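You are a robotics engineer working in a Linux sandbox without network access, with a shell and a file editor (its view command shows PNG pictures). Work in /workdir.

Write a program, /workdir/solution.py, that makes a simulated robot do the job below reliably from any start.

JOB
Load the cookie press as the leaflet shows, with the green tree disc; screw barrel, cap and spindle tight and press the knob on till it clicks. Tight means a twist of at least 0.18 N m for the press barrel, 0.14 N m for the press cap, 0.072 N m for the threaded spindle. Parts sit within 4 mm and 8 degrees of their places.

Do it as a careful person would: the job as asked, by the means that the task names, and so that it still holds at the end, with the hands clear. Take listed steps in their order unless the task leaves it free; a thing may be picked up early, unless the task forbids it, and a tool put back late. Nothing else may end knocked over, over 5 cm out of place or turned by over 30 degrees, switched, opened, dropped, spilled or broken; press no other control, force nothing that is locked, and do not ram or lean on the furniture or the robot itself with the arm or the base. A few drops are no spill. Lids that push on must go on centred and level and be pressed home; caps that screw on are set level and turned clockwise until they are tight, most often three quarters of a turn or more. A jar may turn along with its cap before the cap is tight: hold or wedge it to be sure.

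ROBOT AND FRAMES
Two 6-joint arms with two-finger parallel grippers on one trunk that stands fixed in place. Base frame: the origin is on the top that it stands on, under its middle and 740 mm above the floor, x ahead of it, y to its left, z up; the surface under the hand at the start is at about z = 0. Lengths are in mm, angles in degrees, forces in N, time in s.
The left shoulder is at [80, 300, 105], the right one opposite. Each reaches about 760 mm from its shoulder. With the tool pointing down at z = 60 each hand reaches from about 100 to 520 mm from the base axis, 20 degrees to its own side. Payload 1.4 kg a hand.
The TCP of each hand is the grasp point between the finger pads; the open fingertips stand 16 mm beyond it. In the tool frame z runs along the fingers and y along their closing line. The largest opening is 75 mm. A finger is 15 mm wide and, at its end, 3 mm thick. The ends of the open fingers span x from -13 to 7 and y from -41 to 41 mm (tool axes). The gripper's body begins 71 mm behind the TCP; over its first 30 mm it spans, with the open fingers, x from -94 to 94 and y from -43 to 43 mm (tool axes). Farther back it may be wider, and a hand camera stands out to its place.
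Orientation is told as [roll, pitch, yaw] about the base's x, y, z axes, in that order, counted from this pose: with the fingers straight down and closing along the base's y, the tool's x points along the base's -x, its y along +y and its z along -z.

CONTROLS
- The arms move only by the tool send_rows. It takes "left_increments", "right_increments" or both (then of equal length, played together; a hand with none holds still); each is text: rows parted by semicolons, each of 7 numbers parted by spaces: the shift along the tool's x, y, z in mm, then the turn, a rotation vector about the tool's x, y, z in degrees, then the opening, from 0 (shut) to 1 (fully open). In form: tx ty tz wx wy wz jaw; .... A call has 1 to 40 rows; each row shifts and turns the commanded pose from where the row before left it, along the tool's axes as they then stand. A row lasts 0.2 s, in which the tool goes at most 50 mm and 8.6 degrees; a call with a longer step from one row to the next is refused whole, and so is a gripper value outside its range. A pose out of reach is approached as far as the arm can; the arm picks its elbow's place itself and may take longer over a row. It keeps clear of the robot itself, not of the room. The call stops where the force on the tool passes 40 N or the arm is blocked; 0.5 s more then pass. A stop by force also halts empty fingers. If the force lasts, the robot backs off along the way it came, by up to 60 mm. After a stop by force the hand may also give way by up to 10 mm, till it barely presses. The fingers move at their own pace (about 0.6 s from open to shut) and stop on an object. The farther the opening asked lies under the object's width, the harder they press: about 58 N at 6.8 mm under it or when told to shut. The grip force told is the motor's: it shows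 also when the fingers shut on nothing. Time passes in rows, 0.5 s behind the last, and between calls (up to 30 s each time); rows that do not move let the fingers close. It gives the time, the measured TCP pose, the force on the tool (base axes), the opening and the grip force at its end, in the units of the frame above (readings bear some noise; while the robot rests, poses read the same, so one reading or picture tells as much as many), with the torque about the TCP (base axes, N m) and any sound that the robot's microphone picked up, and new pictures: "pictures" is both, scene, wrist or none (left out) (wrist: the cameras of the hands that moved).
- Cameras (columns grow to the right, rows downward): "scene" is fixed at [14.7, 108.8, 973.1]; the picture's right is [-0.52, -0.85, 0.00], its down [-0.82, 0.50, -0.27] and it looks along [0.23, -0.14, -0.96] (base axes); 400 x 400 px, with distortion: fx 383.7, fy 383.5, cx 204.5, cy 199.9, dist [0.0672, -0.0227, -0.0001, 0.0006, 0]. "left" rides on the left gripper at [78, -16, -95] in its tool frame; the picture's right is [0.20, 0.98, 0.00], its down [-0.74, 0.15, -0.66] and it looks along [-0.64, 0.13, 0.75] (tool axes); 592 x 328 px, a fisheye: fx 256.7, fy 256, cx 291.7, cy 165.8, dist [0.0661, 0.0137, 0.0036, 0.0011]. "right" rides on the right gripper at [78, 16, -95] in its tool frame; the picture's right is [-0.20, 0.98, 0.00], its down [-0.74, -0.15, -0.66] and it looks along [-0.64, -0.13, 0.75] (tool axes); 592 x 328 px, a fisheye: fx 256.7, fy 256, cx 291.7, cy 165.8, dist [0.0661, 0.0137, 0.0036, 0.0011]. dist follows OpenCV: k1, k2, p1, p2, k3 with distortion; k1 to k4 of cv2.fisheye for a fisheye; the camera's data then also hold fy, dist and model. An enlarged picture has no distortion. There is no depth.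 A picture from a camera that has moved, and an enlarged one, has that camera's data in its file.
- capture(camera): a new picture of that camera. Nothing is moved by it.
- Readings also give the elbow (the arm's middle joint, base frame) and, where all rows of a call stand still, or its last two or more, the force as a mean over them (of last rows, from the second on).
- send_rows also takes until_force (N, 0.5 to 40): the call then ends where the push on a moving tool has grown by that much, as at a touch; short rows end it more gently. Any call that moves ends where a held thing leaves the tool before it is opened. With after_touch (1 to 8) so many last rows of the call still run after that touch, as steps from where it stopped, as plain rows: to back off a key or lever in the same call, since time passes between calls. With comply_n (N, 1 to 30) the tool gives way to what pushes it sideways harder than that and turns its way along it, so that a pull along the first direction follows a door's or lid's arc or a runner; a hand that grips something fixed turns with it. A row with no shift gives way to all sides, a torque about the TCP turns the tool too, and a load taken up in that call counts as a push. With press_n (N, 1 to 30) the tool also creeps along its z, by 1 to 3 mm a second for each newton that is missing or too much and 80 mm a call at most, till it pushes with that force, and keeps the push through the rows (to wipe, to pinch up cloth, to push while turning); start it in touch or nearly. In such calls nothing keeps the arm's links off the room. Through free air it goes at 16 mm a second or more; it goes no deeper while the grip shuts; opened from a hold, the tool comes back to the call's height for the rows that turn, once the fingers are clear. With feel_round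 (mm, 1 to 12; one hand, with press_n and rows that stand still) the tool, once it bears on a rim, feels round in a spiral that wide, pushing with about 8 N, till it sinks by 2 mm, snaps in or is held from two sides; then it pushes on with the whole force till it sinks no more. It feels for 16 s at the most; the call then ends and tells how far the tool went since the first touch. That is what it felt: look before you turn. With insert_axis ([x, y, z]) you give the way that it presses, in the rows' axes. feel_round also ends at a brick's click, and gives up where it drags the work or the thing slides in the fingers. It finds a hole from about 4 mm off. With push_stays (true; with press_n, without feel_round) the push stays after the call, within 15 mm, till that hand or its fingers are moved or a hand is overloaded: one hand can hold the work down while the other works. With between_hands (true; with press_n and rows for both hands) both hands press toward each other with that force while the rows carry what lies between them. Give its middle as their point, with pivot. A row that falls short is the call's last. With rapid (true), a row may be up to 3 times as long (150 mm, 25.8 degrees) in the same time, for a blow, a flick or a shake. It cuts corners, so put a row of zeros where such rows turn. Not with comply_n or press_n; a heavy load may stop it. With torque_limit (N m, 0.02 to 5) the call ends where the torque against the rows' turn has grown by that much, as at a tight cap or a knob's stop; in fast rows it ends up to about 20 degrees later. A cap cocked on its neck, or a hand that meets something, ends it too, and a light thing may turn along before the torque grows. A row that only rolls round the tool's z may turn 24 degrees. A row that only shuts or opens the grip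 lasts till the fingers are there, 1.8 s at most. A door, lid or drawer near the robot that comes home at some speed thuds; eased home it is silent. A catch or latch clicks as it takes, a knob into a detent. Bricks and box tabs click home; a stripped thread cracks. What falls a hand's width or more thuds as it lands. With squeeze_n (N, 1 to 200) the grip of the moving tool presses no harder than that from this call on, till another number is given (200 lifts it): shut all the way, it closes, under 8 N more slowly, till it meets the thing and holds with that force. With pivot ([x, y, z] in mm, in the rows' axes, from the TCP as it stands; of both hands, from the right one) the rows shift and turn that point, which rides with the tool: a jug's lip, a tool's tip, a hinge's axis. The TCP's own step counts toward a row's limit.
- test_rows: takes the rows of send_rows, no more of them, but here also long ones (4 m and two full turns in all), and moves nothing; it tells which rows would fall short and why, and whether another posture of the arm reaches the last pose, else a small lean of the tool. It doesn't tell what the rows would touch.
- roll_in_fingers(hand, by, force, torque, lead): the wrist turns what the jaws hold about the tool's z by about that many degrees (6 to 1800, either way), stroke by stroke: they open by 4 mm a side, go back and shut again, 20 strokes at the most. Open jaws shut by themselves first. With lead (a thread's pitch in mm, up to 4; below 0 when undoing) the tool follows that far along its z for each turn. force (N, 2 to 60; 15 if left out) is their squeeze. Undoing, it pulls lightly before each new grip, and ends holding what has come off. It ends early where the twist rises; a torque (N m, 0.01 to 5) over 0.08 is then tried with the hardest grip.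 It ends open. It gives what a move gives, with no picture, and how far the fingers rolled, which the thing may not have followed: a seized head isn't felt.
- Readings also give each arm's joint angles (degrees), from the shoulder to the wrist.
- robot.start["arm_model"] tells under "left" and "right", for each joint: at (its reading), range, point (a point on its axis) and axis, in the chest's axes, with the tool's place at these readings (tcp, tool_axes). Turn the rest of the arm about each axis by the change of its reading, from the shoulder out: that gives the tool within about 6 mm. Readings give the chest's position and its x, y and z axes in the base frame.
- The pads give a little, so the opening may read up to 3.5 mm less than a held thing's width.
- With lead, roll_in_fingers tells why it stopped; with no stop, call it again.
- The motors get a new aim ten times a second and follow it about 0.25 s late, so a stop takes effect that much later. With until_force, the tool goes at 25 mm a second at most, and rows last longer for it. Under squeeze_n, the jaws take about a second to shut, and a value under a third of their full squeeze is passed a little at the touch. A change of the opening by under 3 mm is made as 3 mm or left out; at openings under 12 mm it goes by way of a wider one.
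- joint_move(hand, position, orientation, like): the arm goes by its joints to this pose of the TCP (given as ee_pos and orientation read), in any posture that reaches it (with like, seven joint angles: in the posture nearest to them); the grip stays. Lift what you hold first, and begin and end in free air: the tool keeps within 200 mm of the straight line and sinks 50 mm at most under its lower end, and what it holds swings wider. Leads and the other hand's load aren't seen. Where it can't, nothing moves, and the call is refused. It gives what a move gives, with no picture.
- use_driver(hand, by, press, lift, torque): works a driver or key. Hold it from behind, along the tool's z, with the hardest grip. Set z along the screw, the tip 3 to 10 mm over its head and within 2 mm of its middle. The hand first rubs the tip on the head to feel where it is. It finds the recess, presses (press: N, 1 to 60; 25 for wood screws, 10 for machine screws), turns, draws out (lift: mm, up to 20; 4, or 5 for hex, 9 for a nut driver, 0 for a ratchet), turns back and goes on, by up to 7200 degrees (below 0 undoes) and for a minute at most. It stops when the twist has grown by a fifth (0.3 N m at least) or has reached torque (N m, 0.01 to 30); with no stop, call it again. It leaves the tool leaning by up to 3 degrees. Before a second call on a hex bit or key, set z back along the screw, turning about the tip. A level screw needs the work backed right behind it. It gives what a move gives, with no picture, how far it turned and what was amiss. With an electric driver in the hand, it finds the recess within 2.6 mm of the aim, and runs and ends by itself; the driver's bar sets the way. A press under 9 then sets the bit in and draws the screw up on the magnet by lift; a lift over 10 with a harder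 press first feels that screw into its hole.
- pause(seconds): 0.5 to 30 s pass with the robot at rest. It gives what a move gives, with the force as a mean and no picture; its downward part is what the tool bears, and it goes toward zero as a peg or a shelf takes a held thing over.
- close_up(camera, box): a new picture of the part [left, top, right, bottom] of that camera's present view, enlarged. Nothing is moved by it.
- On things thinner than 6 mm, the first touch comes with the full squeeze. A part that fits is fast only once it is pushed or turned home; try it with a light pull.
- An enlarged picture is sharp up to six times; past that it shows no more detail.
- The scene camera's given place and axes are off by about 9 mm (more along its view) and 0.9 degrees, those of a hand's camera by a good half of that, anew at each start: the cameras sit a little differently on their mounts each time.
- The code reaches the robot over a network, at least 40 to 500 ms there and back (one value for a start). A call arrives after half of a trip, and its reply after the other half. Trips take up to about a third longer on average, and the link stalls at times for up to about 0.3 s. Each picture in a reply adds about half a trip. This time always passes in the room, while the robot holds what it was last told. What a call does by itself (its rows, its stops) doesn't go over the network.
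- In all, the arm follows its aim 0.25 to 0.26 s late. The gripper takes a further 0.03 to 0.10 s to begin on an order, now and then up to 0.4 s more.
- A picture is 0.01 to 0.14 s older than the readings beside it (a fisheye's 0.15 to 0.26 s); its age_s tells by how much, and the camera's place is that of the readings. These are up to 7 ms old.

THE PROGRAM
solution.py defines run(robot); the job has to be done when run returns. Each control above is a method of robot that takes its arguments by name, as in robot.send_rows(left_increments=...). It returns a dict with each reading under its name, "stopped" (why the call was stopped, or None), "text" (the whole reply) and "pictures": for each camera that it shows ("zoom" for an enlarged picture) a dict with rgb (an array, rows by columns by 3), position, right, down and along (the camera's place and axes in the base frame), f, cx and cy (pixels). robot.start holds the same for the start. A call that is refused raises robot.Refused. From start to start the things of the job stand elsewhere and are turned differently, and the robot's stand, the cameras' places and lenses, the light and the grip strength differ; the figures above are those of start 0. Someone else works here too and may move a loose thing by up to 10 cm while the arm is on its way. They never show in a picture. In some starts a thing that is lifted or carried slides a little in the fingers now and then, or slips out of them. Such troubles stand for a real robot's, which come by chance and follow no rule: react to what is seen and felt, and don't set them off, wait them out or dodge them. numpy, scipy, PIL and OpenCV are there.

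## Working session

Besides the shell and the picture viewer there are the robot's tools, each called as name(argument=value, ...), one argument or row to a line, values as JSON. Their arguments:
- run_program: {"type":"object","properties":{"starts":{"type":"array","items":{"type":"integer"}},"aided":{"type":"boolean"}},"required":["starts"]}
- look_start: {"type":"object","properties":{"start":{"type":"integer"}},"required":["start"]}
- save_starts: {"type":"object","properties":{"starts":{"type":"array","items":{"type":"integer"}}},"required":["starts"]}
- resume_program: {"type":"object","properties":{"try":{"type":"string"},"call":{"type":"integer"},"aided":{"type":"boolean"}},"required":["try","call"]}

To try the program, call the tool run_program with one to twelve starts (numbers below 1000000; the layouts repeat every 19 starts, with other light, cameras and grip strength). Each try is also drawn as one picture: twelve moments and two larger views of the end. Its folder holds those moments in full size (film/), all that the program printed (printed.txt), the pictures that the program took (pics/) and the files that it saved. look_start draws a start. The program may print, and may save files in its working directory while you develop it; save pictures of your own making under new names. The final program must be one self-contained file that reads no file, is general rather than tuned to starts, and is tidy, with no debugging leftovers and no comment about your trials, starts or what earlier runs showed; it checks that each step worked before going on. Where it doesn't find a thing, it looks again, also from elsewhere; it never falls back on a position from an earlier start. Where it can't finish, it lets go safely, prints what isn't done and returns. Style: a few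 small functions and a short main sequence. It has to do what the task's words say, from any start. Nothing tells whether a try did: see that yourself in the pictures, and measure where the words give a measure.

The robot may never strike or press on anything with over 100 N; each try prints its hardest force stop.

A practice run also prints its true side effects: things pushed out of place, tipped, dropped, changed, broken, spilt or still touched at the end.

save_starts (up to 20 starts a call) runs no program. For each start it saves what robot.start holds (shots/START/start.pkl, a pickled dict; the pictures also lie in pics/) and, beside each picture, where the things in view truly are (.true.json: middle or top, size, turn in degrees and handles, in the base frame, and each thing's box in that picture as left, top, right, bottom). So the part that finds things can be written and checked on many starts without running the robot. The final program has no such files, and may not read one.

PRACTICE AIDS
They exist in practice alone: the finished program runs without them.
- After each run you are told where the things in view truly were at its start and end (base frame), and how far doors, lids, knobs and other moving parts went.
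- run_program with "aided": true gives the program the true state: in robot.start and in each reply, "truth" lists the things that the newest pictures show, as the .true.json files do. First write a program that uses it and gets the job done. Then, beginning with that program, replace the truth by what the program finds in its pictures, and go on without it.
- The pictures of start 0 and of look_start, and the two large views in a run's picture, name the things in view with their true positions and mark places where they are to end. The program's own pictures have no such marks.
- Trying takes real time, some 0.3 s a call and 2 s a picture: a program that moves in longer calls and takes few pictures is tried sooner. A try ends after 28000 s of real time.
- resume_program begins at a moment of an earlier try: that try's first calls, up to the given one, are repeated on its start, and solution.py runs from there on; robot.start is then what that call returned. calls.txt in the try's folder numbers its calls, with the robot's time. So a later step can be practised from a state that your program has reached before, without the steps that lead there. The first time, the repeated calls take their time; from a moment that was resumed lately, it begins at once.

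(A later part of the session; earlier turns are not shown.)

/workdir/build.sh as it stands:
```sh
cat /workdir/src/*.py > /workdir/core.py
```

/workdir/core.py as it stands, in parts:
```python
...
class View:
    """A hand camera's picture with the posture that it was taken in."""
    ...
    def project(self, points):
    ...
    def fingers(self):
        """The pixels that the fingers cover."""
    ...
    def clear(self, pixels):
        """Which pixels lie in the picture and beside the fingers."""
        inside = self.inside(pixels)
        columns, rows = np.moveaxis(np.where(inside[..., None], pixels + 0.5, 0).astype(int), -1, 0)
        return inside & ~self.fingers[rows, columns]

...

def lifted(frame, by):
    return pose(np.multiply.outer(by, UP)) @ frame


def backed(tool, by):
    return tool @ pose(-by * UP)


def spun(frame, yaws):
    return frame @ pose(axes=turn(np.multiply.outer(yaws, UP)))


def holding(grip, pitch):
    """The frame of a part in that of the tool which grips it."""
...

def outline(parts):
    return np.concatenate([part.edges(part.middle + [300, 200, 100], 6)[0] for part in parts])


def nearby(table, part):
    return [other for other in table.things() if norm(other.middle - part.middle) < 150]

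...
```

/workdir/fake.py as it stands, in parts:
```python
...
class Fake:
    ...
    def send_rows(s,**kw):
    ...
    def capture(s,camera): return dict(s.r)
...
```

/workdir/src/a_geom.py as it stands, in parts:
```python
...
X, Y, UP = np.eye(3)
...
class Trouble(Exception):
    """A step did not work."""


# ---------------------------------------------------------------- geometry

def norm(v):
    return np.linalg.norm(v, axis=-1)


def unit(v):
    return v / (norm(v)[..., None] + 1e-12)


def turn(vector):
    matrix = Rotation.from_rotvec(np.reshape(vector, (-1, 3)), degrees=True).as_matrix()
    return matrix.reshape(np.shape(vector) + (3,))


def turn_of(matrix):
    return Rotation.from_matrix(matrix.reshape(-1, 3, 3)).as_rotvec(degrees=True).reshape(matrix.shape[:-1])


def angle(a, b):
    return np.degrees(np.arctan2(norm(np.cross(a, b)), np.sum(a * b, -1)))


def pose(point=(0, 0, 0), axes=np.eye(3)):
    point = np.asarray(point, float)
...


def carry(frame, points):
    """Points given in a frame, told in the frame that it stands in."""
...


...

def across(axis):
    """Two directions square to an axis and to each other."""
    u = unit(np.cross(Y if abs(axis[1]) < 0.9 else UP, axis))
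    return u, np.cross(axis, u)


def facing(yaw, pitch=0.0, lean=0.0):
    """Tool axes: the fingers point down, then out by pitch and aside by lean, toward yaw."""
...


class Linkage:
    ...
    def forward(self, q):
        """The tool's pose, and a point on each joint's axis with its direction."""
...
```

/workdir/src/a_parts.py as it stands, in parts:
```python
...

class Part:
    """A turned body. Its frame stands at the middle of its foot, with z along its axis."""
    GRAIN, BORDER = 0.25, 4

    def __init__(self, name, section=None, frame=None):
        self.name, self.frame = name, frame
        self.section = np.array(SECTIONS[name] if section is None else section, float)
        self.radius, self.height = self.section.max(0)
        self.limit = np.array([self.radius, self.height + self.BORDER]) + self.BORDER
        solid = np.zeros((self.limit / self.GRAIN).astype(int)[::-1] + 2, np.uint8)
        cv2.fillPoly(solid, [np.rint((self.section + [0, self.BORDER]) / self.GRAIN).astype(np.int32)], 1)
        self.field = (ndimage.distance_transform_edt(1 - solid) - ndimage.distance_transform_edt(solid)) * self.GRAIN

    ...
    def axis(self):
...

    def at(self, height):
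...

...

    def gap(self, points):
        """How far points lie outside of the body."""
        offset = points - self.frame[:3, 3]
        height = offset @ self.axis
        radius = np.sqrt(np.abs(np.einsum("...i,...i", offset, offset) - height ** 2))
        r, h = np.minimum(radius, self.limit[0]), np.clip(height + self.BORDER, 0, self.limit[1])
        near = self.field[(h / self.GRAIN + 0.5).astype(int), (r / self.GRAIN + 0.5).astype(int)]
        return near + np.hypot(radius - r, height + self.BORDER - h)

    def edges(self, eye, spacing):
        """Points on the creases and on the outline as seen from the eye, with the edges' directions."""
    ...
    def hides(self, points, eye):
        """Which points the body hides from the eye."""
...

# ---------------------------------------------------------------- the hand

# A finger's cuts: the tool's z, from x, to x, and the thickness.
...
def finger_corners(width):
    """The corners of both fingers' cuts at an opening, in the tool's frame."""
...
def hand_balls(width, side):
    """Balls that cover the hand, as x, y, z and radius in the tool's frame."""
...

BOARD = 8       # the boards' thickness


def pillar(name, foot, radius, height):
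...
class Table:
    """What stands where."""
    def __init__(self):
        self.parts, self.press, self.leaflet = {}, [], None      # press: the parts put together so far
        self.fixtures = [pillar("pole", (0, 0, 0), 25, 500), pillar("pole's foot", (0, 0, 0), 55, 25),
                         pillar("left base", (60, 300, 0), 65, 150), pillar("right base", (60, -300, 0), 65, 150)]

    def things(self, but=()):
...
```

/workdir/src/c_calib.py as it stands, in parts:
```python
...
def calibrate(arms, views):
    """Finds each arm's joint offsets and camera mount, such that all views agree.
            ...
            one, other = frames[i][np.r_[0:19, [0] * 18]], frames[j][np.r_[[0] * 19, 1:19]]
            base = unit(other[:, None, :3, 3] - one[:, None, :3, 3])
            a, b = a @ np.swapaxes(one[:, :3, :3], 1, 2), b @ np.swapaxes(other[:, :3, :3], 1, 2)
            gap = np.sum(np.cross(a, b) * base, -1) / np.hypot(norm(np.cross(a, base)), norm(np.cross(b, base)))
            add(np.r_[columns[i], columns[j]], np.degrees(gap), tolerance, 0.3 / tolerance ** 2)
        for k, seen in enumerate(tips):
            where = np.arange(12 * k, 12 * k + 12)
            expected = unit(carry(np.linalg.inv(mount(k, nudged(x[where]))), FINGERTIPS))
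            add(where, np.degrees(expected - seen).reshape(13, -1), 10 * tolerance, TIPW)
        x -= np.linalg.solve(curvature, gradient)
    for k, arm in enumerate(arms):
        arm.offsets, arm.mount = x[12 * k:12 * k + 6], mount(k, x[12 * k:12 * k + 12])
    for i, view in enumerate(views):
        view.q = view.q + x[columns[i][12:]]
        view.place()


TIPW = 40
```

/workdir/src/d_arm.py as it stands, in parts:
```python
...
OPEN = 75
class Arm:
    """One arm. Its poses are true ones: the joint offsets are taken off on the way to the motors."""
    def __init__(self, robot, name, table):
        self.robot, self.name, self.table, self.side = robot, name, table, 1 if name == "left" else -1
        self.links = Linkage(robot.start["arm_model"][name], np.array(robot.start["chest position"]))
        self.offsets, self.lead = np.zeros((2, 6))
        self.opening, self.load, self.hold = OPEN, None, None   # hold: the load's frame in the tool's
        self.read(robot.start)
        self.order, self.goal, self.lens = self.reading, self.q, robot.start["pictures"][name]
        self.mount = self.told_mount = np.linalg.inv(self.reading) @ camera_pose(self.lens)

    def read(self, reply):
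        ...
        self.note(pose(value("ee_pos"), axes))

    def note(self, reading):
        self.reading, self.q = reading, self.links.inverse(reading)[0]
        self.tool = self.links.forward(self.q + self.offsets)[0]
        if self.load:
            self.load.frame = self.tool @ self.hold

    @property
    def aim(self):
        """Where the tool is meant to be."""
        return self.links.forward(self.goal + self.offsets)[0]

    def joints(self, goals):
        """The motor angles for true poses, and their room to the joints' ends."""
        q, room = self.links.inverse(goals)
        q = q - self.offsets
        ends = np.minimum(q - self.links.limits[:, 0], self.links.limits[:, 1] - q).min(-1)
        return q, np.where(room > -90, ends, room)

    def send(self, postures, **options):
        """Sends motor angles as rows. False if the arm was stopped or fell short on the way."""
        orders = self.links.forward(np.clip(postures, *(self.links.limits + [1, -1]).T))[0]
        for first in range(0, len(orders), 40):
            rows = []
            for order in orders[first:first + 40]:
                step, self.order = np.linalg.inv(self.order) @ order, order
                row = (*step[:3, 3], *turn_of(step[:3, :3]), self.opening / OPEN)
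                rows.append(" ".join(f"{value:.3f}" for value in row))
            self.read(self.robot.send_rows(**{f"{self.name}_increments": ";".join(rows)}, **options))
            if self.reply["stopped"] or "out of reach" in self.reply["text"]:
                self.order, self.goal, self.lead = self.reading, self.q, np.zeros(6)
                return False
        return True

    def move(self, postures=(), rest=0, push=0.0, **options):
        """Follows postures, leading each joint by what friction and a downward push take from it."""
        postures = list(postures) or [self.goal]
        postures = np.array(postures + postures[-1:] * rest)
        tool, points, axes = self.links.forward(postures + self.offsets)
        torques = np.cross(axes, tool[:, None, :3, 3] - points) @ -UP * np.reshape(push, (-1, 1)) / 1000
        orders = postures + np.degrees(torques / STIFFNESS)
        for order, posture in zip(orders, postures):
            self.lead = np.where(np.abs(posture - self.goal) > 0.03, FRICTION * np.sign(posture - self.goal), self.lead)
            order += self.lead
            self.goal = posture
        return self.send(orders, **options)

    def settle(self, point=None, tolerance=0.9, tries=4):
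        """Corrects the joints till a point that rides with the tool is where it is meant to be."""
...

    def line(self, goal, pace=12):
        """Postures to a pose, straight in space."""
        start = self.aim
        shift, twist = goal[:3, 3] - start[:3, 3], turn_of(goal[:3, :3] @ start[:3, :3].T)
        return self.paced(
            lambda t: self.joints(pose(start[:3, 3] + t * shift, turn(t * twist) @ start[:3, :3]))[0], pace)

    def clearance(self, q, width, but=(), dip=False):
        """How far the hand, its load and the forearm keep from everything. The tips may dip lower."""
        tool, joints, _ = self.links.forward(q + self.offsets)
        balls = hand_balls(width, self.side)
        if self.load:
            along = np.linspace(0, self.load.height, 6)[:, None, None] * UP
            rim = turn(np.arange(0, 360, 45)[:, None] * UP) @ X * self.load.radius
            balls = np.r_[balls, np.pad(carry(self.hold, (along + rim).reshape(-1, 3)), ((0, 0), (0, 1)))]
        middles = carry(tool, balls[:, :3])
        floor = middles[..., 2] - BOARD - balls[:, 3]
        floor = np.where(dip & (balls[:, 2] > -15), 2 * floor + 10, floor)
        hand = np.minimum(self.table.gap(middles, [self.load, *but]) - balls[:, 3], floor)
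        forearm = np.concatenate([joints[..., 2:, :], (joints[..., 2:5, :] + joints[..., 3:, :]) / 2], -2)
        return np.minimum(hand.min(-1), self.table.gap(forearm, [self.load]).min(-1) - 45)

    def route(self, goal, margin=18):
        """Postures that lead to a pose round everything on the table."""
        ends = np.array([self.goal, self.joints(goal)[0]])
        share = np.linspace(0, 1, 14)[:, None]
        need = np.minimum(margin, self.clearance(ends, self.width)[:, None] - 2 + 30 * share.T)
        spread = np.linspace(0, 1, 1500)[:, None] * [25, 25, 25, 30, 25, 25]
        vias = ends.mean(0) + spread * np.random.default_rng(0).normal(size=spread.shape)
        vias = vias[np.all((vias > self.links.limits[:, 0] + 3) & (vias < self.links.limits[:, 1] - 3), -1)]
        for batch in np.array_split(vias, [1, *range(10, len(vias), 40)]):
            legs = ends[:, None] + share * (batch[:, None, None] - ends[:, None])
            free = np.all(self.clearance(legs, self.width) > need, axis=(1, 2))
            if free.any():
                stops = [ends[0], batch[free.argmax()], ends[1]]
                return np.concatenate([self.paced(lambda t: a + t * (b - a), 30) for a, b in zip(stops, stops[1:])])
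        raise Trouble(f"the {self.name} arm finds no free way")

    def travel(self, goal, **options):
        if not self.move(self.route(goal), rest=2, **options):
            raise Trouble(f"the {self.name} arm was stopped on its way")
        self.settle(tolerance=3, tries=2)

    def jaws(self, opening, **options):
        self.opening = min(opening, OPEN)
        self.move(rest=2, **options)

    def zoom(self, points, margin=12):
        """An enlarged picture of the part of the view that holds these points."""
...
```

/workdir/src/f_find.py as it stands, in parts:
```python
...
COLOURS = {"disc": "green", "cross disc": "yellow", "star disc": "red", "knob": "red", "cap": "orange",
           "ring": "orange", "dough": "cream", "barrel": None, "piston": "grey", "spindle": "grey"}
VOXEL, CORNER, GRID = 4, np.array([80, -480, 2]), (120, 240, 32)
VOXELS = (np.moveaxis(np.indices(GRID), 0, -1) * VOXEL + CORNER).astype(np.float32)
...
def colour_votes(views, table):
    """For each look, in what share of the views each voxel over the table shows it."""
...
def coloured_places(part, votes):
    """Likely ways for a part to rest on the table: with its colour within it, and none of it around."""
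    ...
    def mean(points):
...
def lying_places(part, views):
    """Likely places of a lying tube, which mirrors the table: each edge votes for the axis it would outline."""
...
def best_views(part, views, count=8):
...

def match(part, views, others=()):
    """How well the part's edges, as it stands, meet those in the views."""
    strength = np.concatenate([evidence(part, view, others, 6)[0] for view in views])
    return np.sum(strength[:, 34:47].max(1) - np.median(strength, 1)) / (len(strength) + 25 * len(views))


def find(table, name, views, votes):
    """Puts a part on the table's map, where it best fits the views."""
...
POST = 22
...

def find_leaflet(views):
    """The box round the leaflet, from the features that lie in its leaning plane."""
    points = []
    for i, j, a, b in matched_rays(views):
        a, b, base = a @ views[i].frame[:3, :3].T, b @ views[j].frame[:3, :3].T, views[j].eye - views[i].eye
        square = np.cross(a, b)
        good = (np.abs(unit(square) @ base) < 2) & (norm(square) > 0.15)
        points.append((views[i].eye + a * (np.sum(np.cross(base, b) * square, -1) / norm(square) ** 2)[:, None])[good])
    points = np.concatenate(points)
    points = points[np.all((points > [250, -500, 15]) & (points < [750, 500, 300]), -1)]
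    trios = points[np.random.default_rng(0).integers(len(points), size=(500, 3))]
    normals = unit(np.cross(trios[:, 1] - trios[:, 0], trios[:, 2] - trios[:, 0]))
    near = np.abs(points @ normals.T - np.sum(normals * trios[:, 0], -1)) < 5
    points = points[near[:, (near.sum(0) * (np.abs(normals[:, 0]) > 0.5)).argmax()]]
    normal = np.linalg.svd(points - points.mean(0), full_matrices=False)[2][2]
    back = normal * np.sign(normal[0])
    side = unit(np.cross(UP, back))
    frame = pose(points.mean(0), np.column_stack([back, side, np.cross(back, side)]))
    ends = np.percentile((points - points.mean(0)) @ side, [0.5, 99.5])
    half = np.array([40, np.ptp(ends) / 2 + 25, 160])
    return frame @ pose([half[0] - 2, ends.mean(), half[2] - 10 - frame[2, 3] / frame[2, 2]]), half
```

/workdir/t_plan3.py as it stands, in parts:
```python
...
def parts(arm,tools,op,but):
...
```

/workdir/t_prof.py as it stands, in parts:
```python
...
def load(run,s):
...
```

```bash
cd /workdir; python - <<'E'
def sub(path,pairs):
    s=open(path).read()
    for a,b in pairs:
        assert a in s,(path,a)
        s=s.replace(a,b)
    open(path,'w').write(s)

sub('src/a_geom.py',[('''def across(axis):''','''def lifted(frame, by):
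    return pose(np.multiply.outer(by, UP)) @ frame


def backed(tool, by):
    return tool @ pose(-by * UP)


def spun(frame, yaws):
    return frame @ pose(axes=turn(np.multiply.outer(yaws, UP)))


def across(axis):'''),
('''    """A step did not work."""
''','''    """A step did not work."""


class Missing(Trouble):
    """A thing is not where it was last seen."""

    def __init__(self, name):
        super().__init__(f"the {name} is not where it should be")
        self.name = name
''')])

sub('src/a_parts.py',[('''class Part:''','''# The heights of each part's foot: in the finished press, where it rests when it is put in,
# and the height of the rim that it has to pass.
Place = namedtuple("Place", "seat rest rim")
PLACES = {
    "ring": Place(0, 0, 0), "disc": Place(10, 10, 22), "barrel": Place(12.4, 17.5, 22),
    "dough": Place(12.4, 12.4, 117), "piston": Place(91.4, 91.4, 117), "cap": Place(106, 110, 117),
    "spindle": Place(112, 128, 132), "knob": Place(207.5, 209.5, 220),
}


class Part:'''),
('''        self.name, self.frame = name, frame
''','''        self.name, self.frame, self.dent = name, frame, 0.0     # dent: the share of its y that a grip takes
'''),
('''# ---------------------------------------------------------------- the hand
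''','''def outline(parts):
    return np.concatenate([part.edges(part.middle + [300, 200, 100], 6)[0] for part in parts])


# ---------------------------------------------------------------- the hand
'''),
('''BOARD = 8       # the boards' thickness
''','''BOARD, POST, TALLEST = 8, 22, 120      # the heights of the boards, the discs' posts and the loose parts
'''),
('''        self.fixtures = [pillar("pole", (0, 0, 0), 25, 500), pillar("pole's foot", (0, 0, 0), 55, 25),
                         pillar("left base", (60, 300, 0), 65, 150), pillar("right base", (60, -300, 0), 65, 150)]
''','''        self.floor = TALLEST        # what the hands stay above
        self.fixtures = [pillar("pole", (0, 0, 0), 25, 500), pillar("pole's foot", (0, 0, 0), 55, 25),
                         pillar("left base", (65, 300, 0), 55, 150), pillar("right base", (65, -300, 0), 55, 150)]

    def seat(self, height):
        return pose(self.press[0].at(0) + np.multiply.outer(height, UP))

    def stack(self, point, height):
        """Stands the press upright, with this height of its axis at a point."""
        for part in self.press:
            part.frame = pose(point + (PLACES[part.name].seat - height) * UP)

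    def around(self, part):
        return [thing for thing in self.things([part]) if norm(thing.middle - part.middle) < 150]
''')])

sub('src/c_calib.py',[('10 * tolerance, TIPW)','10 * tolerance, 40)'),('''

TIPW = 40
''','\n\n')])

s=open('src/d_arm.py').read()
a=s.index('    def send('); b=s.index('    def move(')
s=s[:a]+'''    def rows(self, postures):
        for order in self.links.forward(np.clip(postures, *(self.links.limits + [1, -1]).T))[0]:
            pieces = 2
            while pieces > 1:
                step = np.linalg.inv(self.order) @ order
                shift, twist = step[:3, 3], turn_of(step[:3, :3])
                pieces = int(max(norm(shift) / 45, norm(twist) / 8)) + 1
                self.order = self.order @ pose(shift / pieces, turn(twist / pieces))
                yield " ".join(f"{value:.3f}" for value in (*shift / pieces, *twist / pieces, self.opening / OPEN))

    def send(self, postures, **options):
        """Sends motor angles as rows, and sees to it that the arm got there with its load."""
        rows = list(self.rows(postures))
        for first in range(0, len(rows), 40):
            self.read(self.robot.send_rows(**{f"{self.name}_increments": ";".join(rows[first:first + 40])}, **options))
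            fault = self.reply["stopped"] or ("out of reach" in self.reply["text"] and "out of reach")
            if fault:
                self.order, self.goal, self.lead = self.reading, self.q, np.zeros(6)
            if self.load and self.width < self.grasp - 8:
                lost, self.load = self.load, None
                raise Missing(lost.name)
            if fault:
                raise Trouble(f"the {self.name} arm was stopped ({fault})")

'''+s[b:]
a=s.index('    def clearance('); b=s.index('    def route(')
s=s[:a]+'''    def clearance(self, q, width, but=(), ground=None):
        """How far the hand, its load and the forearm keep from everything.

        With a ground under them, the fingers' ends and the load count as needing less room.
        """
        tool, joints, _ = self.links.forward(q + self.offsets)
        balls = hand_balls(width, self.side)
        if self.load:
            along = np.linspace(0, self.load.height, 6)[:, None, None] * UP
            rim = turn(np.arange(0, 360, 45)[:, None] * UP) @ X * self.load.radius
            balls = np.r_[balls, np.pad(carry(self.hold, (along + rim).reshape(-1, 3)), ((0, 0), (0, 1)))]
        middles, ends = carry(tool, balls[:, :3]), (balls[:, 2] > -30) & (ground is not None)
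        floor = np.where(ends, (ground or 0) - 4, self.table.floor)
        gaps = np.minimum(self.table.gap(middles, [self.load, *but]), middles[..., 2] - floor) - balls[:, 3]
        forearm = np.concatenate([joints[..., 2:, :], (joints[..., 2:5, :] + joints[..., 3:, :]) / 2], -2)
        return np.minimum(np.where(ends, 2 * gaps + 3, gaps).min(-1), self.table.gap(forearm, [self.load]).min(-1) - 45)

    def ease(self, tools, width, but=(), ground=None):
        """How well the arm can stand at each pose: the least of its room in the joints and to things."""
        q, room = self.joints(tools)
        return np.minimum(room, self.clearance(q, width, but, ground)) + 0.03 * np.minimum(room, 60)

'''+s[b:]
open('src/d_arm.py','w').write(s)
sub('src/d_arm.py',[('''        return self.send(orders, **options)''','''        self.send(orders, **options)'''),
('''        if not self.move(self.route(goal), rest=2, **options):
            raise Trouble(f"the {self.name} arm was stopped on its way")
        self.settle(tolerance=3, tries=2)
''','''        self.move(self.route(goal), rest=2, **options)
        self.settle(tolerance=3, tries=2)

    def glide(self, goal, pace=8, **options):
        self.move(self.line(goal, pace), rest=2, **options)
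'''),
('def line(self, goal, pace=12):','def line(self, goal, pace):'),
('''        self.opening, self.load, self.hold = OPEN, None, None   # hold: the load's frame in the tool's
''','''        self.opening, self.parked = OPEN, False
        self.load = self.hold = self.grasp = None       # the held part, its frame in the tool's, the grip's width
'''),
('''        self.move(self.route(goal), rest=2, **options)
''','''        self.parked = False
        self.move(self.route(goal), rest=2, **options)
'''),
('''    def jaws(self, opening, **options):
        self.opening = min(opening, OPEN)
        self.move(rest=2, **options)
''','''    def jaws(self, opening, rest=2, **options):
        self.opening = min(opening, OPEN)
        self.move(rest=rest, **options)
''')])
E
cat > src/e_fit.py <<'E'
# ---------------------------------------------------------------- fitting parts to pictures

BINS = 81       # offsets at which an edge is looked for


def evidence(part, view, others, reach):
    """For each edge point that the view shows: how the picture changes across it, within reach mm.

    Returns the edge strengths by offset, the points, and the directions of the offsets.
    """
    points, directions = part.edges(view.eye, 2.0)
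    seen = view.clear(view.project(points))
    for body in dict.fromkeys([part, *others]):
        if seen.any():
            seen[seen] = ~body.hides(points[seen], view.eye)
    points, directions = points[seen], directions[seen]
    points = points - part.dent * np.outer((points - part.at(0)) @ part.frame[:3, 1], part.frame[:3, 1])
    pixels, normals = view.project(points), unit(np.cross(directions, view.eye - points))
    if not len(points):
        return np.zeros((0, BINS)), points, normals
    square = unit(view.project(points + directions) - pixels) @ [[0, 1], [-1, 0]]
    scale = np.sum((view.project(points + normals) - pixels) * square, -1)
    spots = pixels[:, None] + (square * scale[:, None])[:, None] * np.linspace(-reach, reach, BINS)[:, None]
    blur = max(np.median(np.abs(scale)) * reach / 16, 0.6 * view.grain)
    gx, gy = (cv2.remap(slope, spots.astype(np.float32), None, cv2.INTER_LINEAR) for slope in view.slopes(blur))
    crossing = norm(gx * square[:, None, :1] + gy * square[:, None, 1:])
    running = norm(gy * square[:, None, :1] - gx * square[:, None, 1:])
    strength = np.maximum(crossing - 1.5 * running, 0) * view.clear(spots)
    return np.sqrt(strength / (strength + 0.15)), points, normals


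def match(parts, views, others, reach):
    """How well the parts' edges meet those in the views, against what lies within reach mm of them."""
    strength = np.concatenate([evidence(part, view, [*parts, *others], reach)[0] for part in parts for view in views])
    middle = strength[:, BINS // 2 - 6:BINS // 2 + 7]
    return np.sum(middle.max(1) - np.median(strength, 1)) / (len(strength) + 25 * len(views))


def fit(parts, views, shift, tilt, pivot, others=(), rounds=(1, 0.5, 0.25, 0.12)):
    """Moves parts, as one body, to where their edges best meet those in the views.

    They may lie off by about shift along and tilt about the pivot's axes.
    """
    spread, random = np.r_[shift * np.ones(3), tilt * np.ones(3)] + 1e-3, np.random.default_rng(0)
    size = max(norm(part.middle - pivot[:3, 3]) + max(part.height / 2, part.radius) for part in parts)
    gone = np.zeros(6)
    for share in rounds:
        scatter = spread * share
        reach = max(2.5 * scatter[:3].max() + np.radians(scatter[3:].max()) * size, 1.5)
        found = [evidence(part, view, [*parts, *others], reach) for part in parts for view in views]
        strength, points, normals = map(np.concatenate, zip(*found))
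        if len(strength) < 20:
            return
        table = np.pad(strength - np.percentile(strength, 30, axis=1, keepdims=True), ((0, 0), (1, 1)))
        levers = np.radians(np.cross(points - pivot[:3, 3], normals))
        slopes = np.c_[normals @ pivot[:3, :3], levers @ pivot[:3, :3]] * (BINS - 1) / 2 / reach
        step, cover = np.zeros(6), np.diag(scatter ** 2)
        for _ in range(8):
            steps = random.multivariate_normal(step, cover, 400, method="eigh")
            bins = np.clip(steps @ slopes.T + (BINS + 2) / 2, 0, BINS + 1).astype(int)
            merit = table[np.arange(len(table)), bins].mean(1)
            best = steps[np.argsort(merit - 0.002 * np.sum(((gone + steps) / spread) ** 2, -1))[-30:]]
            step, cover = best.mean(0), np.cov(best.T) + 0.05 * cover
        gone += step
        motion = pivot @ pose(step[:3], turn(step[3:])) @ np.linalg.inv(pivot)
        pivot = motion @ pivot
        for part in parts:
            part.frame = motion @ part.frame


def sight(parts, view, shift, tilt, pivot, others):
    """Fits parts to an enlarged picture, first close by and then farther off. False if it doesn't show them."""
    start = [part.frame for part in parts]
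    best = (SEEN, start)
    for scale, handicap in ((1, 0), (3, 0.03)):
        if scale > 1:
            fit(parts, [view], scale * np.array(shift), scale * np.array(tilt), pivot, others, (1, 0.6, 0.35))
        fit(parts, [view], shift, tilt, parts[0].frame @ np.linalg.inv(start[0]) @ pivot, others)
        best = max(best, (match(parts, [view], others, 3) - handicap, [part.frame for part in parts]), key=lambda b: b[0])
        for part, frame in zip(parts, start):
            part.frame = frame
    for part, frame in zip(parts, best[1]):
        part.frame = frame
    return best[0] > SEEN


SEEN = 0.2      # the least match of a part that an enlarged picture shows


E
python - <<'E'
s=open('/workdir/src/f_find.py').read()
a=s.index('def match('); b=s.index('def find_leaflet')
s=s[:a]+'''def find(table, part, views, votes):
    """Stands a part where it best fits the views, and tells how well it does."""
    if part.name == "barrel":
        places, shift = lying_places(part, views), (2.5, 2.5, 10)
    else:
        votes = votes[COLOURS[part.name]].copy()
        votes[votes > 0.05] *= table.gap(VOXELS[votes > 0.05]) > 2
        if part.name in SPARES:
            votes *= norm(VOXELS - table.post) < 120
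        places, shift = coloured_places(part, votes), (5, 5, 3)
    tried, options = [], []
    for score, part.frame in sorted(places, key=lambda place: -place[0]):
        if len(tried) == 10 or (options and score < 0.6 * options[0][1]):
            break
        if table.gap(part.middle[None]) > 8 and not any(
                norm(middle - part.middle) < 25 and abs(axis @ part.axis) > 0.8 for middle, axis in tried):
            tried.append((part.middle, part.axis))
            near = best_views(part, views)
            fit([part], near, shift, (3, 3, 0), part.centre, rounds=(1, 0.5))
            fit([part], near, 2, (8, 8, 0), part.centre, rounds=(1, 0.5, 0.25))
            options.append((match([part], near, [], 6), score, part.frame))
    merit, _, part.frame = max(options, key=lambda option: option[0] * option[1])
    return merit


'''+s[b:]+'\n\n'
s=s.replace('VOXEL, CORNER, GRID =','SPARES = ("cross disc", "star disc")\nVOXEL, CORNER, GRID =')
open('/workdir/src/f_find.py','w').write(s)
s=open('/workdir/src/a_parts.py').read()
s=s.replace('''    def gap(self, points):
        """How far points lie''','''    @property
    def centre(self):
        return self.frame @ pose(self.height / 2 * UP)

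    def gap(self, points):
        """How far points lie''')
s=s.replace("SECTIONS[name] if section is None","SECTIONS[name.split()[-1]] if section is None")
s=s.replace('''        self.floor = TALLEST        # what the hands stay above
''','''        self.floor, self.post = TALLEST, None       # what the hands stay above; the green disc's post
''')
open('/workdir/src/a_parts.py','w').write(s)
E
cat > src/m_survey.py <<'E'
# ---------------------------------------------------------------- survey

# For the left arm, mirrored for the right: the tool's x, y, z, yaw, pitch and lean.
LOOKOUTS = [(320, 300, 160, 0, 0, 0), (210, 330, 165, -80, 5, 12), (215, 280, 160, -10, 3, 0),
            (250, 130, 160, -20, 0, 0), (220, 30, 170, -100, 5, 25), (160, 80, 270, -45, 35, 0),
            (220, 160, 190, 0, 40, -30), (260, 330, 270, -55, 35, 25)]
PARKING = (230, 350, 220, 10, 22, 0)


def station(arm, x, y, z, yaw, pitch, lean):
    return pose([x, y * arm.side, z], facing(yaw * arm.side, pitch, lean * arm.side))


def park(arms):
    for arm in arms:
        if not arm.parked:
            arm.travel(station(arm, *PARKING))
            arm.parked = True


def tour(arm, attempt):
    """Pictures from an arm's lookouts. These shift from one attempt to the next, and rise over what is in the way."""
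    views, random = [], np.random.default_rng(attempt)
    for lookout in LOOKOUTS:
        lookout = lookout + min(attempt, 1) * random.uniform(-1, 1, 6) * [25, 25, 0, 15, 0, 0]
        for rise in (0, 50, 100):
            tool = station(arm, *lookout + rise * np.array([0, 0, 1, 0, 0.25, 0]))
            if arm.joints(tool)[1] > 1 and arm.clearance(arm.joints(tool)[0], arm.width) > 15:
                arm.travel(tool, pictures="wrist")
                views.append(View(arm, arm.robot.capture(camera=arm.name)["pictures"][arm.name]))
                break
    park([arm])
    return views


def chart(table, views):
    """Maps all parts that lie about. One that the views don't show stays where it was last seen."""
    votes, known, table.parts = colour_votes(views, table), table.parts, {}
    for name in COLOURS:
        part = known.get(name) or Part(name)
        if part not in table.press[1:] and not any(view.arm.load is part for view in views):
            before = part.frame
            if find(table, part, views, votes) < 0.14 and before is not None:
                part.frame = before
        table.parts[name] = part
        if name == "disc" and table.post is None:
            table.post = part.at(0) * [1, 1, 0]
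        if name == "ring":
            table.press = table.press or [part]
            table.stack(part.middle, part.height / 2)
            table.parts.update({member.name: member for member in table.press})
    table.floor = BOARD


def first_survey(arms, table):
    views = []
    for arm in arms:
        arm.glide(pose([-10, 0, 150 - arm.aim[2, 3]]) @ arm.aim, 12)
        views += tour(arm, 0)
    calibrate(arms, views)
    table.leaflet = find_leaflet(views)
    chart(table, views)
    table.fixtures += [pillar("post", table.post, 12, POST),
                       pillar("holder", table.parts["spindle"].at(0) * [1, 1, 0], 14, 36)]


def search(arms, table, name, attempt):
    """Surveys the table anew for a missing thing, well clear of where a missing press may stand."""
    fixtures = table.fixtures
    if name == "press":
        top = max(outline(table.press)[:, 2])
        table.fixtures = fixtures + [pillar("unknown", table.press[0].at(0), 120, top)]
    table.floor = TALLEST
    try:
        views = [view for arm in arms for view in tour(arm, attempt)]
    finally:
        table.fixtures, table.floor = fixtures, BOARD
    chart(table, views)


E
cat > src/p_hands.py <<'E'
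# ---------------------------------------------------------------- taking

# The height on the part that meets this spot of the tool, the tool's pitches against the part's
# axis (the best first), and the squeeze in N.
Grip = namedtuple("Grip", "height spot pitches squeeze")
GRIPS = {
    "disc": Grip(1.2, (2, 0, 12), (12, 20, 4, 28, -8), 25),
    "barrel": Grip(72, (-2, 0, 2), (55, 63, 45, -55, -65, -45, 30, 70, -75), 200),
    "dough": Grip(70, (0, 0, 8), (20, 28, 12, 36, 45, 55, 65, -55, 75, -65), 4),
    "piston": Grip(19.5, (2, 0, 12.5), (12, 20, 28, 4, -8, -20), 200),
    "cap": Grip(8, (1, 0, 10), (12, 20, 28, 4, -8, -20), 200),
    "spindle": Grip(89, (-1, 0, 4), (30, 25, 36, 45, 55, 65, -55, -65), 200),
    "knob": Grip(9, (1, 0, 10), (28, 22, 35, -28, -36, -45), 200),
}
REVERSIBLE = ("disc", "barrel", "dough")
YAWS = np.arange(-180, 180, 6.0)
STANDOFF = 48       # how far behind a grip the hand stops to look

Stance = namedtuple("Stance", "score arm frame hold")


def holding(grip, pitch):
    """The frame of a part in that of the tool which grips it."""
    return pose(grip.spot) @ np.linalg.inv(pose(grip.height * UP, facing(0, pitch)))


def girth(part, height):
    radii = np.arange(0, 40, 0.25)
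    return 2 * radii[part.gap(carry(part.frame, np.outer(radii, X) + height * UP)) <= 0].max()


def ground(part):
    return min(outline([part])[:, 2].min(), BOARD + 5)


def room_at_press(arm, part, hold, width):
    """For each yaw, how well the arm can stand over the press and put a part in."""
    table, place = arm.table, PLACES[part.name]
    low, high = (spun(table.seat(level), YAWS) @ np.linalg.inv(hold)
                 for level in (max(place.rest, place.rim + 12 - GRIPS[part.name].height), place.rim + 20))
    return np.minimum(arm.ease(low, width, [part, *table.press], 0), arm.ease(high, width, [part, *table.press], 0) + 6)


def stance(arms, part, width):
    """The best arm and grip for a part, both to take it and to put it in."""
    grip, options, frames = GRIPS[part.name], [], spun(part.frame, YAWS)
    if part.name in REVERSIBLE:
        frames = np.r_[frames, frames @ pose(part.height * UP, turn(180 * X))]
    for (rank, pitch), arm in itertools.product(enumerate(grip.pitches), arms):
        hold = holding(grip, pitch)
        downward = frames[(frames @ np.linalg.inv(hold))[:, 2, 2] < -0.3]
        if len(downward) and not any(option.score > 15 - 0.5 * rank for option in options):
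            tools = downward @ np.linalg.inv(hold)
            score = np.minimum(arm.ease(tools, width, [part], ground(part)),
                               arm.ease(backed(tools, STANDOFF), OPEN, [], ground(part)) + 3)
            score = score - 0.01 * norm(turn_of(tools[:, :3, :3] @ arm.tool[:3, :3].T))
            if score.max() > 3:
                worth = min(score.max(), room_at_press(arm, part, hold, width).max(), 16)
                if worth > 3:
                    options.append(Stance(worth - 0.5 * rank, arm, downward[score.argmax()], hold))
    if not options:
        raise Trouble(f"there is no room to grip the {part.name} as it lies")
    return max(options, key=lambda option: option.score)


def approach(arms, part, width):
    """Brings a hand right behind its grip on a part, and finds the part exactly from there."""
    for _ in range(3):
        near_first = sorted(arms, key=lambda arm: -arm.side * part.middle[1])
        _, arm, part.frame, hold = stance(near_first, part, width)
        park([other for other in arms if other is not arm])
        arm.opening, before = OPEN, part.frame
        arm.travel(backed(part.frame @ np.linalg.inv(hold), STANDOFF))
        view = arm.zoom(outline([part]), 30)
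        if not sight([part], view, 3, (3, 3, 0), part.centre, arm.table.around(part)):
            raise Missing(part.name)
        if norm(part.at(0) - before[:3, 3]) < 9 and angle(part.axis, before[:3, 2]) < 6:
            break
    return arm, hold


def measure_load(arm, view):
    """Finds how the load sits in the fingers."""
    part = arm.load
    seen = sight([part], view, (2, 0.5, 2), (0.7, 3, 0.7), arm.tool @ pose(GRIPS[part.name].spot), arm.table.around(part))
    arm.hold = np.linalg.inv(arm.tool) @ part.frame
    return seen


def take(arms, part):
    grip = GRIPS[part.name]
    width = girth(part, grip.height)
    arm, hold = approach(arms, part, width + 9)
    tool = part.frame @ np.linalg.inv(hold)
    rooms = [arm.ease(tool, width + spare, [part], ground(part)) for spare in (9, 16)]
    arm.opening = width + (16 if rooms[1] > min(rooms[0], 10) - 1 else 9)
    tips = carry(tool, finger_corners(arm.opening)[:, 0].reshape(-1, 3))[:, 2].min()
    tool = lifted(tool, max(ground(part) + min(grip.height - 2.7, 2) - tips, 0))
    arm.glide(backed(tool, 28), 10)
    arm.settle(tolerance=1.2, tries=2)
    arm.glide(tool, 7)
    if tips > ground(part):
        arm.settle(tolerance=1.2, tries=2)
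    arm.jaws(0, 6, squeeze_n=grip.squeeze)
    if not 0.7 * width < arm.width < width + 4:
        raise Missing(part.name)
    part.dent = max(1 - arm.width / width, 0) if part.name == "dough" else 0.0
    arm.load, arm.hold, arm.grasp = part, np.linalg.inv(arm.tool) @ part.frame, arm.width
    arm.glide(lifted(arm.aim, 50))
    measure_load(arm, arm.zoom(outline([part]), 20))


# ---------------------------------------------------------------- putting in

def mouth(table, height):
    return carry(table.seat(height), 32 * turn(YAWS[:, None] * UP) @ X)


def find_press(arm, view, height, others):
    """Finds the press in an enlarged picture, most exactly about a height."""
    table = arm.table
    shown = [part for part in table.press if part.name != "dough"]
    seen = sight(shown, view, (2.5, 2.5, 1.5), (0.2, 0.2, 0), table.seat(height), others)
    table.stack(table.press[0].at(height), height)
    return seen


def astray(table, part, height):
    """How far a part's foot is beside the press's axis, how far above a height, and how much it leans."""
    offset = part.at(0) - table.seat(height)[:3, 3]
    return norm(offset[:2]), offset[2], angle(part.axis, UP)


def longest_run(free):
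    """The highest yaw and the span of the longest run of free yaws."""
    labels = ndimage.label(np.tile(free, 2))[0]
    run = np.flatnonzero(labels == np.bincount(labels, labels > 0).argmax()) if free.any() else np.zeros(1)
    span = min(6 * np.ptp(run), 150)
    return YAWS[0] + 6 * run.mean() + span / 2, span


def over(arm, height, yaw):
    """The tool's pose that holds its load on the press's axis."""
    return spun(arm.table.seat(height), yaw) @ np.linalg.inv(arm.hold)


def look_at_both(arm, rim):
    view = arm.zoom(np.r_[outline([arm.load]), mouth(arm.table, rim)])
    if not measure_load(arm, view):
        raise Trouble(f"the {arm.load.name} doesn't show in the fingers")
    return find_press(arm, view, rim, [arm.load])


def deepest(arm, yaw, opening):
    """How low the load can be held before it rests or the fingers near the press."""
    place = PLACES[arm.load.name]
    levels = np.arange(place.rim + 12, place.rest - 3, -0.5)
    balls = np.r_[hand_balls(arm.width, arm.side), hand_balls(opening, arm.side)]
    gaps = arm.table.gap(carry(over(arm, levels, yaw), balls[:, :3]), [arm.load]) - balls[:, 3]
    return levels[max(np.cumprod(gaps.min(-1) > 2.8).sum() - 1, 0)]


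def bring(arm, yaw):
    """Carries the load over the press. Where it will hide the press, the hand first looks from farther back."""
    rim = PLACES[arm.load.name].rim
    tool = over(arm, rim + 20, yaw)
    hidden = tool[2, 0] > 0.25
    arm.travel(pose(-100 * unit(tool[:3, 2] * [1, 1, 0]) + 10 * UP) @ tool if hidden else tool)
    if not look_at_both(arm, rim):
        raise Missing("press")
    if hidden:
        arm.travel(over(arm, rim + 20, yaw))


def insert(arm, yaw, opening):
    """Lines the load up with the press and lowers it in."""
    part, table, place = arm.load, arm.table, PLACES[arm.load.name]
    for _ in range(4):
        for _ in range(4):
            arm.glide(over(arm, max(place.rim + 6, deepest(arm, yaw, opening)), yaw), 5)
            arm.settle(part.at(0), 0.7)
            look_at_both(arm, place.rim)
            aside, _, lean = astray(table, part, 0)
            if aside < 0.8 and lean < 2:
                break
        depth = deepest(arm, yaw, opening)
        if depth > place.rim:
            return
        for level in sorted({max(depth, place.rim - 12), depth}, reverse=True):
            arm.glide(over(arm, level, yaw), 3 if level > place.rim - 20 else 8)
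            look_at_both(arm, place.rim)
            aside, above, lean = astray(table, part, max(level, place.rest))
            if aside > 3.5 or above > 2.5 or lean > 6:
                break
        else:
            return
        arm.glide(lifted(arm.aim, place.rim + 10 - level), 5)
    raise Trouble(f"the {part.name} doesn't go in")


def let_go(arm, opening):
    if arm.load:
        arm.load.dent, arm.load = 0.0, None
    arm.jaws(opening, 3)
    arm.glide(backed(arm.aim, 40))


def inspect(arm, part, height, slack):
    """Checks that a part which the hand has left stands in the press with its foot at a height."""
    table, rim = arm.table, PLACES[part.name].rim
    view = arm.zoom(np.r_[outline([part]), mouth(table, rim)])
    find_press(arm, view, rim, [part])
    part.frame = table.seat(height)
    if not sight([part], view, (1, 1, 2), (2, 2, 0), part.centre, table.press):
        raise Missing(part.name)
    aside, above, lean = astray(table, part, height)
    if aside > 3 or abs(above) > slack or lean > 6:
        raise Trouble(f"the {part.name} sits {above:.1f} mm high and {lean:.0f} degrees askew")


def press_home(arm):
    """Pushes the load down ever harder till it clicks."""
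    for push in range(8, 34, 4):
        arm.move(rest=2, push=push)
        clicked = "snap" in arm.reply["text"] or "click" in arm.reply["text"]
        if clicked:
            break
    arm.move(rest=3, push=np.linspace(push, 0, 5)[1:])
    if not clicked:
        raise Trouble(f"the {arm.load.name} doesn't click")


def put_in(arm):
    part, place = arm.load, PLACES[arm.load.name]
    opening = girth(part, GRIPS[part.name].height) + (4 if part.name == "piston" else 12)
    room = room_at_press(arm, part, arm.hold, opening)
    yaw, span = longest_run(room > min(8, room.max() - 3)) if part.name == "spindle" else (YAWS[room.argmax()], 0)
    bring(arm, yaw)
    insert(arm, yaw, opening)
    if part.name == "spindle":      # it stands by itself only once its thread has caught
        stroke(arm, arm.table.seat(place.rest), arm.hold, yaw, span, THREADS["spindle"]._replace(push=6), [])
    if part.name == "knob":
        press_home(arm)
    let_go(arm, opening)
    if part.name != "dough":        # the dough is out of sight, and the piston's height will tell of it
        inspect(arm, part, place.seat if part.name == "knob" else place.rest, 4)


E
cat > src/q_screw.py <<'E'
# ---------------------------------------------------------------- screwing

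# How a threaded part is gripped, its thread's lead, the twist that is tight in N m, and the push in N
# by which the table's friction holds the press against that twist.
Thread = namedtuple("Thread", "grip lead tight push")
THREADS = {
    "barrel": Thread(Grip(95, (0, 0, 4), (12, 20, 4, 28), 200), 3, 0.18, 26),
    "cap": Thread(GRIPS["cap"]._replace(pitches=(12, 20, 28, 4)), 3, 0.14, 22),
    "spindle": Thread(GRIPS["spindle"]._replace(pitches=(25, 30, 20, 36)), 4, 0.072, 15),
}


def sweep(arms, part, grip):
    """The arm, the hold, the first yaw and the span of the longest free stroke round a part's axis."""
    options = []
    for arm, pitch in itertools.product(arms, grip.pitches):
        hold = holding(grip, pitch)
        tools = spun(pose(part.at(0)), YAWS) @ np.linalg.inv(hold)
        start, span = longest_run(arm.ease(tools, OPEN, [part, *arm.table.press], 0) > 9)
        options.append((span - 2 * abs(pitch - 12) - 30 * arm.parked, arm, hold, start, span))
    best = max(options, key=lambda option: option[0])
    if best[-1] < 20:
        raise Trouble(f"there is no room to turn the {part.name}")
    return best[1:]


def is_tight(twists, thread):
    """Whether the last two twists pass the wrist's own friction by the tight one."""
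    return len(twists) > 2 and min(twists[-2:]) - min(np.median(twists), 0.14) > thread.tight + 0.015


def stroke(arm, axis, hold, start, span, thread, twists):
    """Turns the gripped part clockwise while pressing down, noting the twists. Tells the yaw that it got to."""
    push = thread.push
    arm.move(rest=3, push=np.linspace(0, push, 4))
    for angles in np.split(np.linspace(0, span, 4 * int(span / 26 + 1) + 1)[1:], int(span / 26 + 1)):
        tools = spun(lifted(axis, -thread.lead * angles / 360), start - angles) @ np.linalg.inv(hold)
        arm.move(arm.joints(tools)[0], push=push)
        twists.append(arm.moment[2])
        push = np.clip(push + 0.5 * (thread.push - arm.force[2]), 0.5 * thread.push, thread.push + 5)
        if angles[0] > span / 8 + 10 and is_tight(twists, thread):
            break
    arm.move(rest=3, push=np.linspace(push, 0, 5)[1:])
    return start - angles[-1]


def follow(arm, part):
    """Finds the press and the part that is being screwed in. Tells how far that stands above its seat."""
    table, place = arm.table, PLACES[part.name]
    view = arm.zoom(np.r_[outline([part]), mouth(table, place.rim)])
    if not sight([part], view, (2, 2, 1.2), (0.3, 0.3, 0), part.centre, table.press):
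        raise Missing("press")
    part.frame = pose(part.middle - part.height / 2 * UP)
    table.stack(np.append(part.at(0)[:2], table.press[0].at(0)[2]), 0)
    find_press(arm, view, place.rim, [part])
    return astray(table, part, place.seat)[1]


def screw(arms, part):
    thread, place, twists = THREADS[part.name], PLACES[part.name], []
    arm, hold, start, span = sweep(arms, part, thread.grip)
    width = girth(part, thread.grip.height)

    def gripping(yaw):
        return spun(pose(part.at(0)), yaw) @ np.linalg.inv(hold)
    park([other for other in arms if other is not arm])
    arm.opening = min(width + 16, OPEN)
    arm.travel(backed(gripping(start), 35))
    follow(arm, part)
    for _ in range(int(((place.rest - place.seat) / thread.lead + 1.5) * 360 / span) + 1):
        arm.glide(gripping(start), 7)
        arm.settle(tolerance=1.5, tries=2)
        arm.jaws(0, squeeze_n=200)
        yaw = stroke(arm, pose(part.at(0)), hold, start, span, thread, twists)
        part.frame = pose(np.append(carry(arm.tool @ hold, thread.grip.height * UP)[:2],
                                    part.at(0)[2] - thread.lead * (start - yaw) / 360))
        arm.jaws(width + 16)
        arm.move(arm.joints(gripping(np.linspace(yaw, start, int((start - yaw) / 6) + 2)))[0], rest=2)
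        if follow(arm, part) < 2 and is_tight(twists, thread):
            arm.glide(backed(arm.aim, 35))
            return
    raise Trouble(f"the {part.name} doesn't get tight")


E
cat > src/z_main.py <<'E'
# ---------------------------------------------------------------- the job

STEPS = ("disc", "barrel", "dough", "piston", "cap", "spindle", "knob")


def withdraw(arm):
    """Gets a hand clear after a step went wrong. It keeps what it holds."""
    if arm.parked:
        return
    try:
        arm.move(rest=5)
        if arm.load:
            arm.glide(lifted(arm.aim, np.clip(PLACES[arm.load.name].rim + 20 - arm.load.at(0)[2], 0, 70)))
        elif arm.tool[2, 3] < 230:
            let_go(arm, arm.width + 12)
    except Trouble as trouble:
        print(f"while withdrawing: {trouble}")


def assemble(arms, table, part):
    """Puts a part in its place in the press, and tries again where that goes wrong."""
    missing, inside = None, False
    for attempt in range(1, 7):
        try:
            if missing:
                search(arms, table, missing, attempt)
                if inside:
                    part.frame = table.seat(part.at(0)[2] - table.press[0].at(0)[2])
            if not inside:
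                if not any(arm.load for arm in arms):
                    take(arms, part)
                put_in(next(arm for arm in arms if arm.load))
                inside = True
            if part.name in THREADS:
                screw(arms, part)
            table.press.append(part)
            table.stack(table.press[0].at(0), 0)
            return
        except Trouble as trouble:
            print(f"{part.name}: {trouble}")
            missing = getattr(trouble, "name", None)
            for arm in arms:
                withdraw(arm)
    raise Trouble(f"gave up on the {part.name}")


def run(robot):
    table = Table()
    arms = [Arm(robot, name, table) for name in ("left", "right")]
    try:
        first_survey(arms, table)
        for name in STEPS:
            assemble(arms, table, table.parts[name])
        park(arms)
        print("The press is loaded, tight and has its knob on.")
    except Trouble as trouble:
        done = [part.name for part in table.press]
        print(f"Stopped: {trouble}. Not done: {', '.join(name for name in STEPS if name not in done)}.")
E
sh build.sh; python -c "import core"
```

```text
(no output)
```

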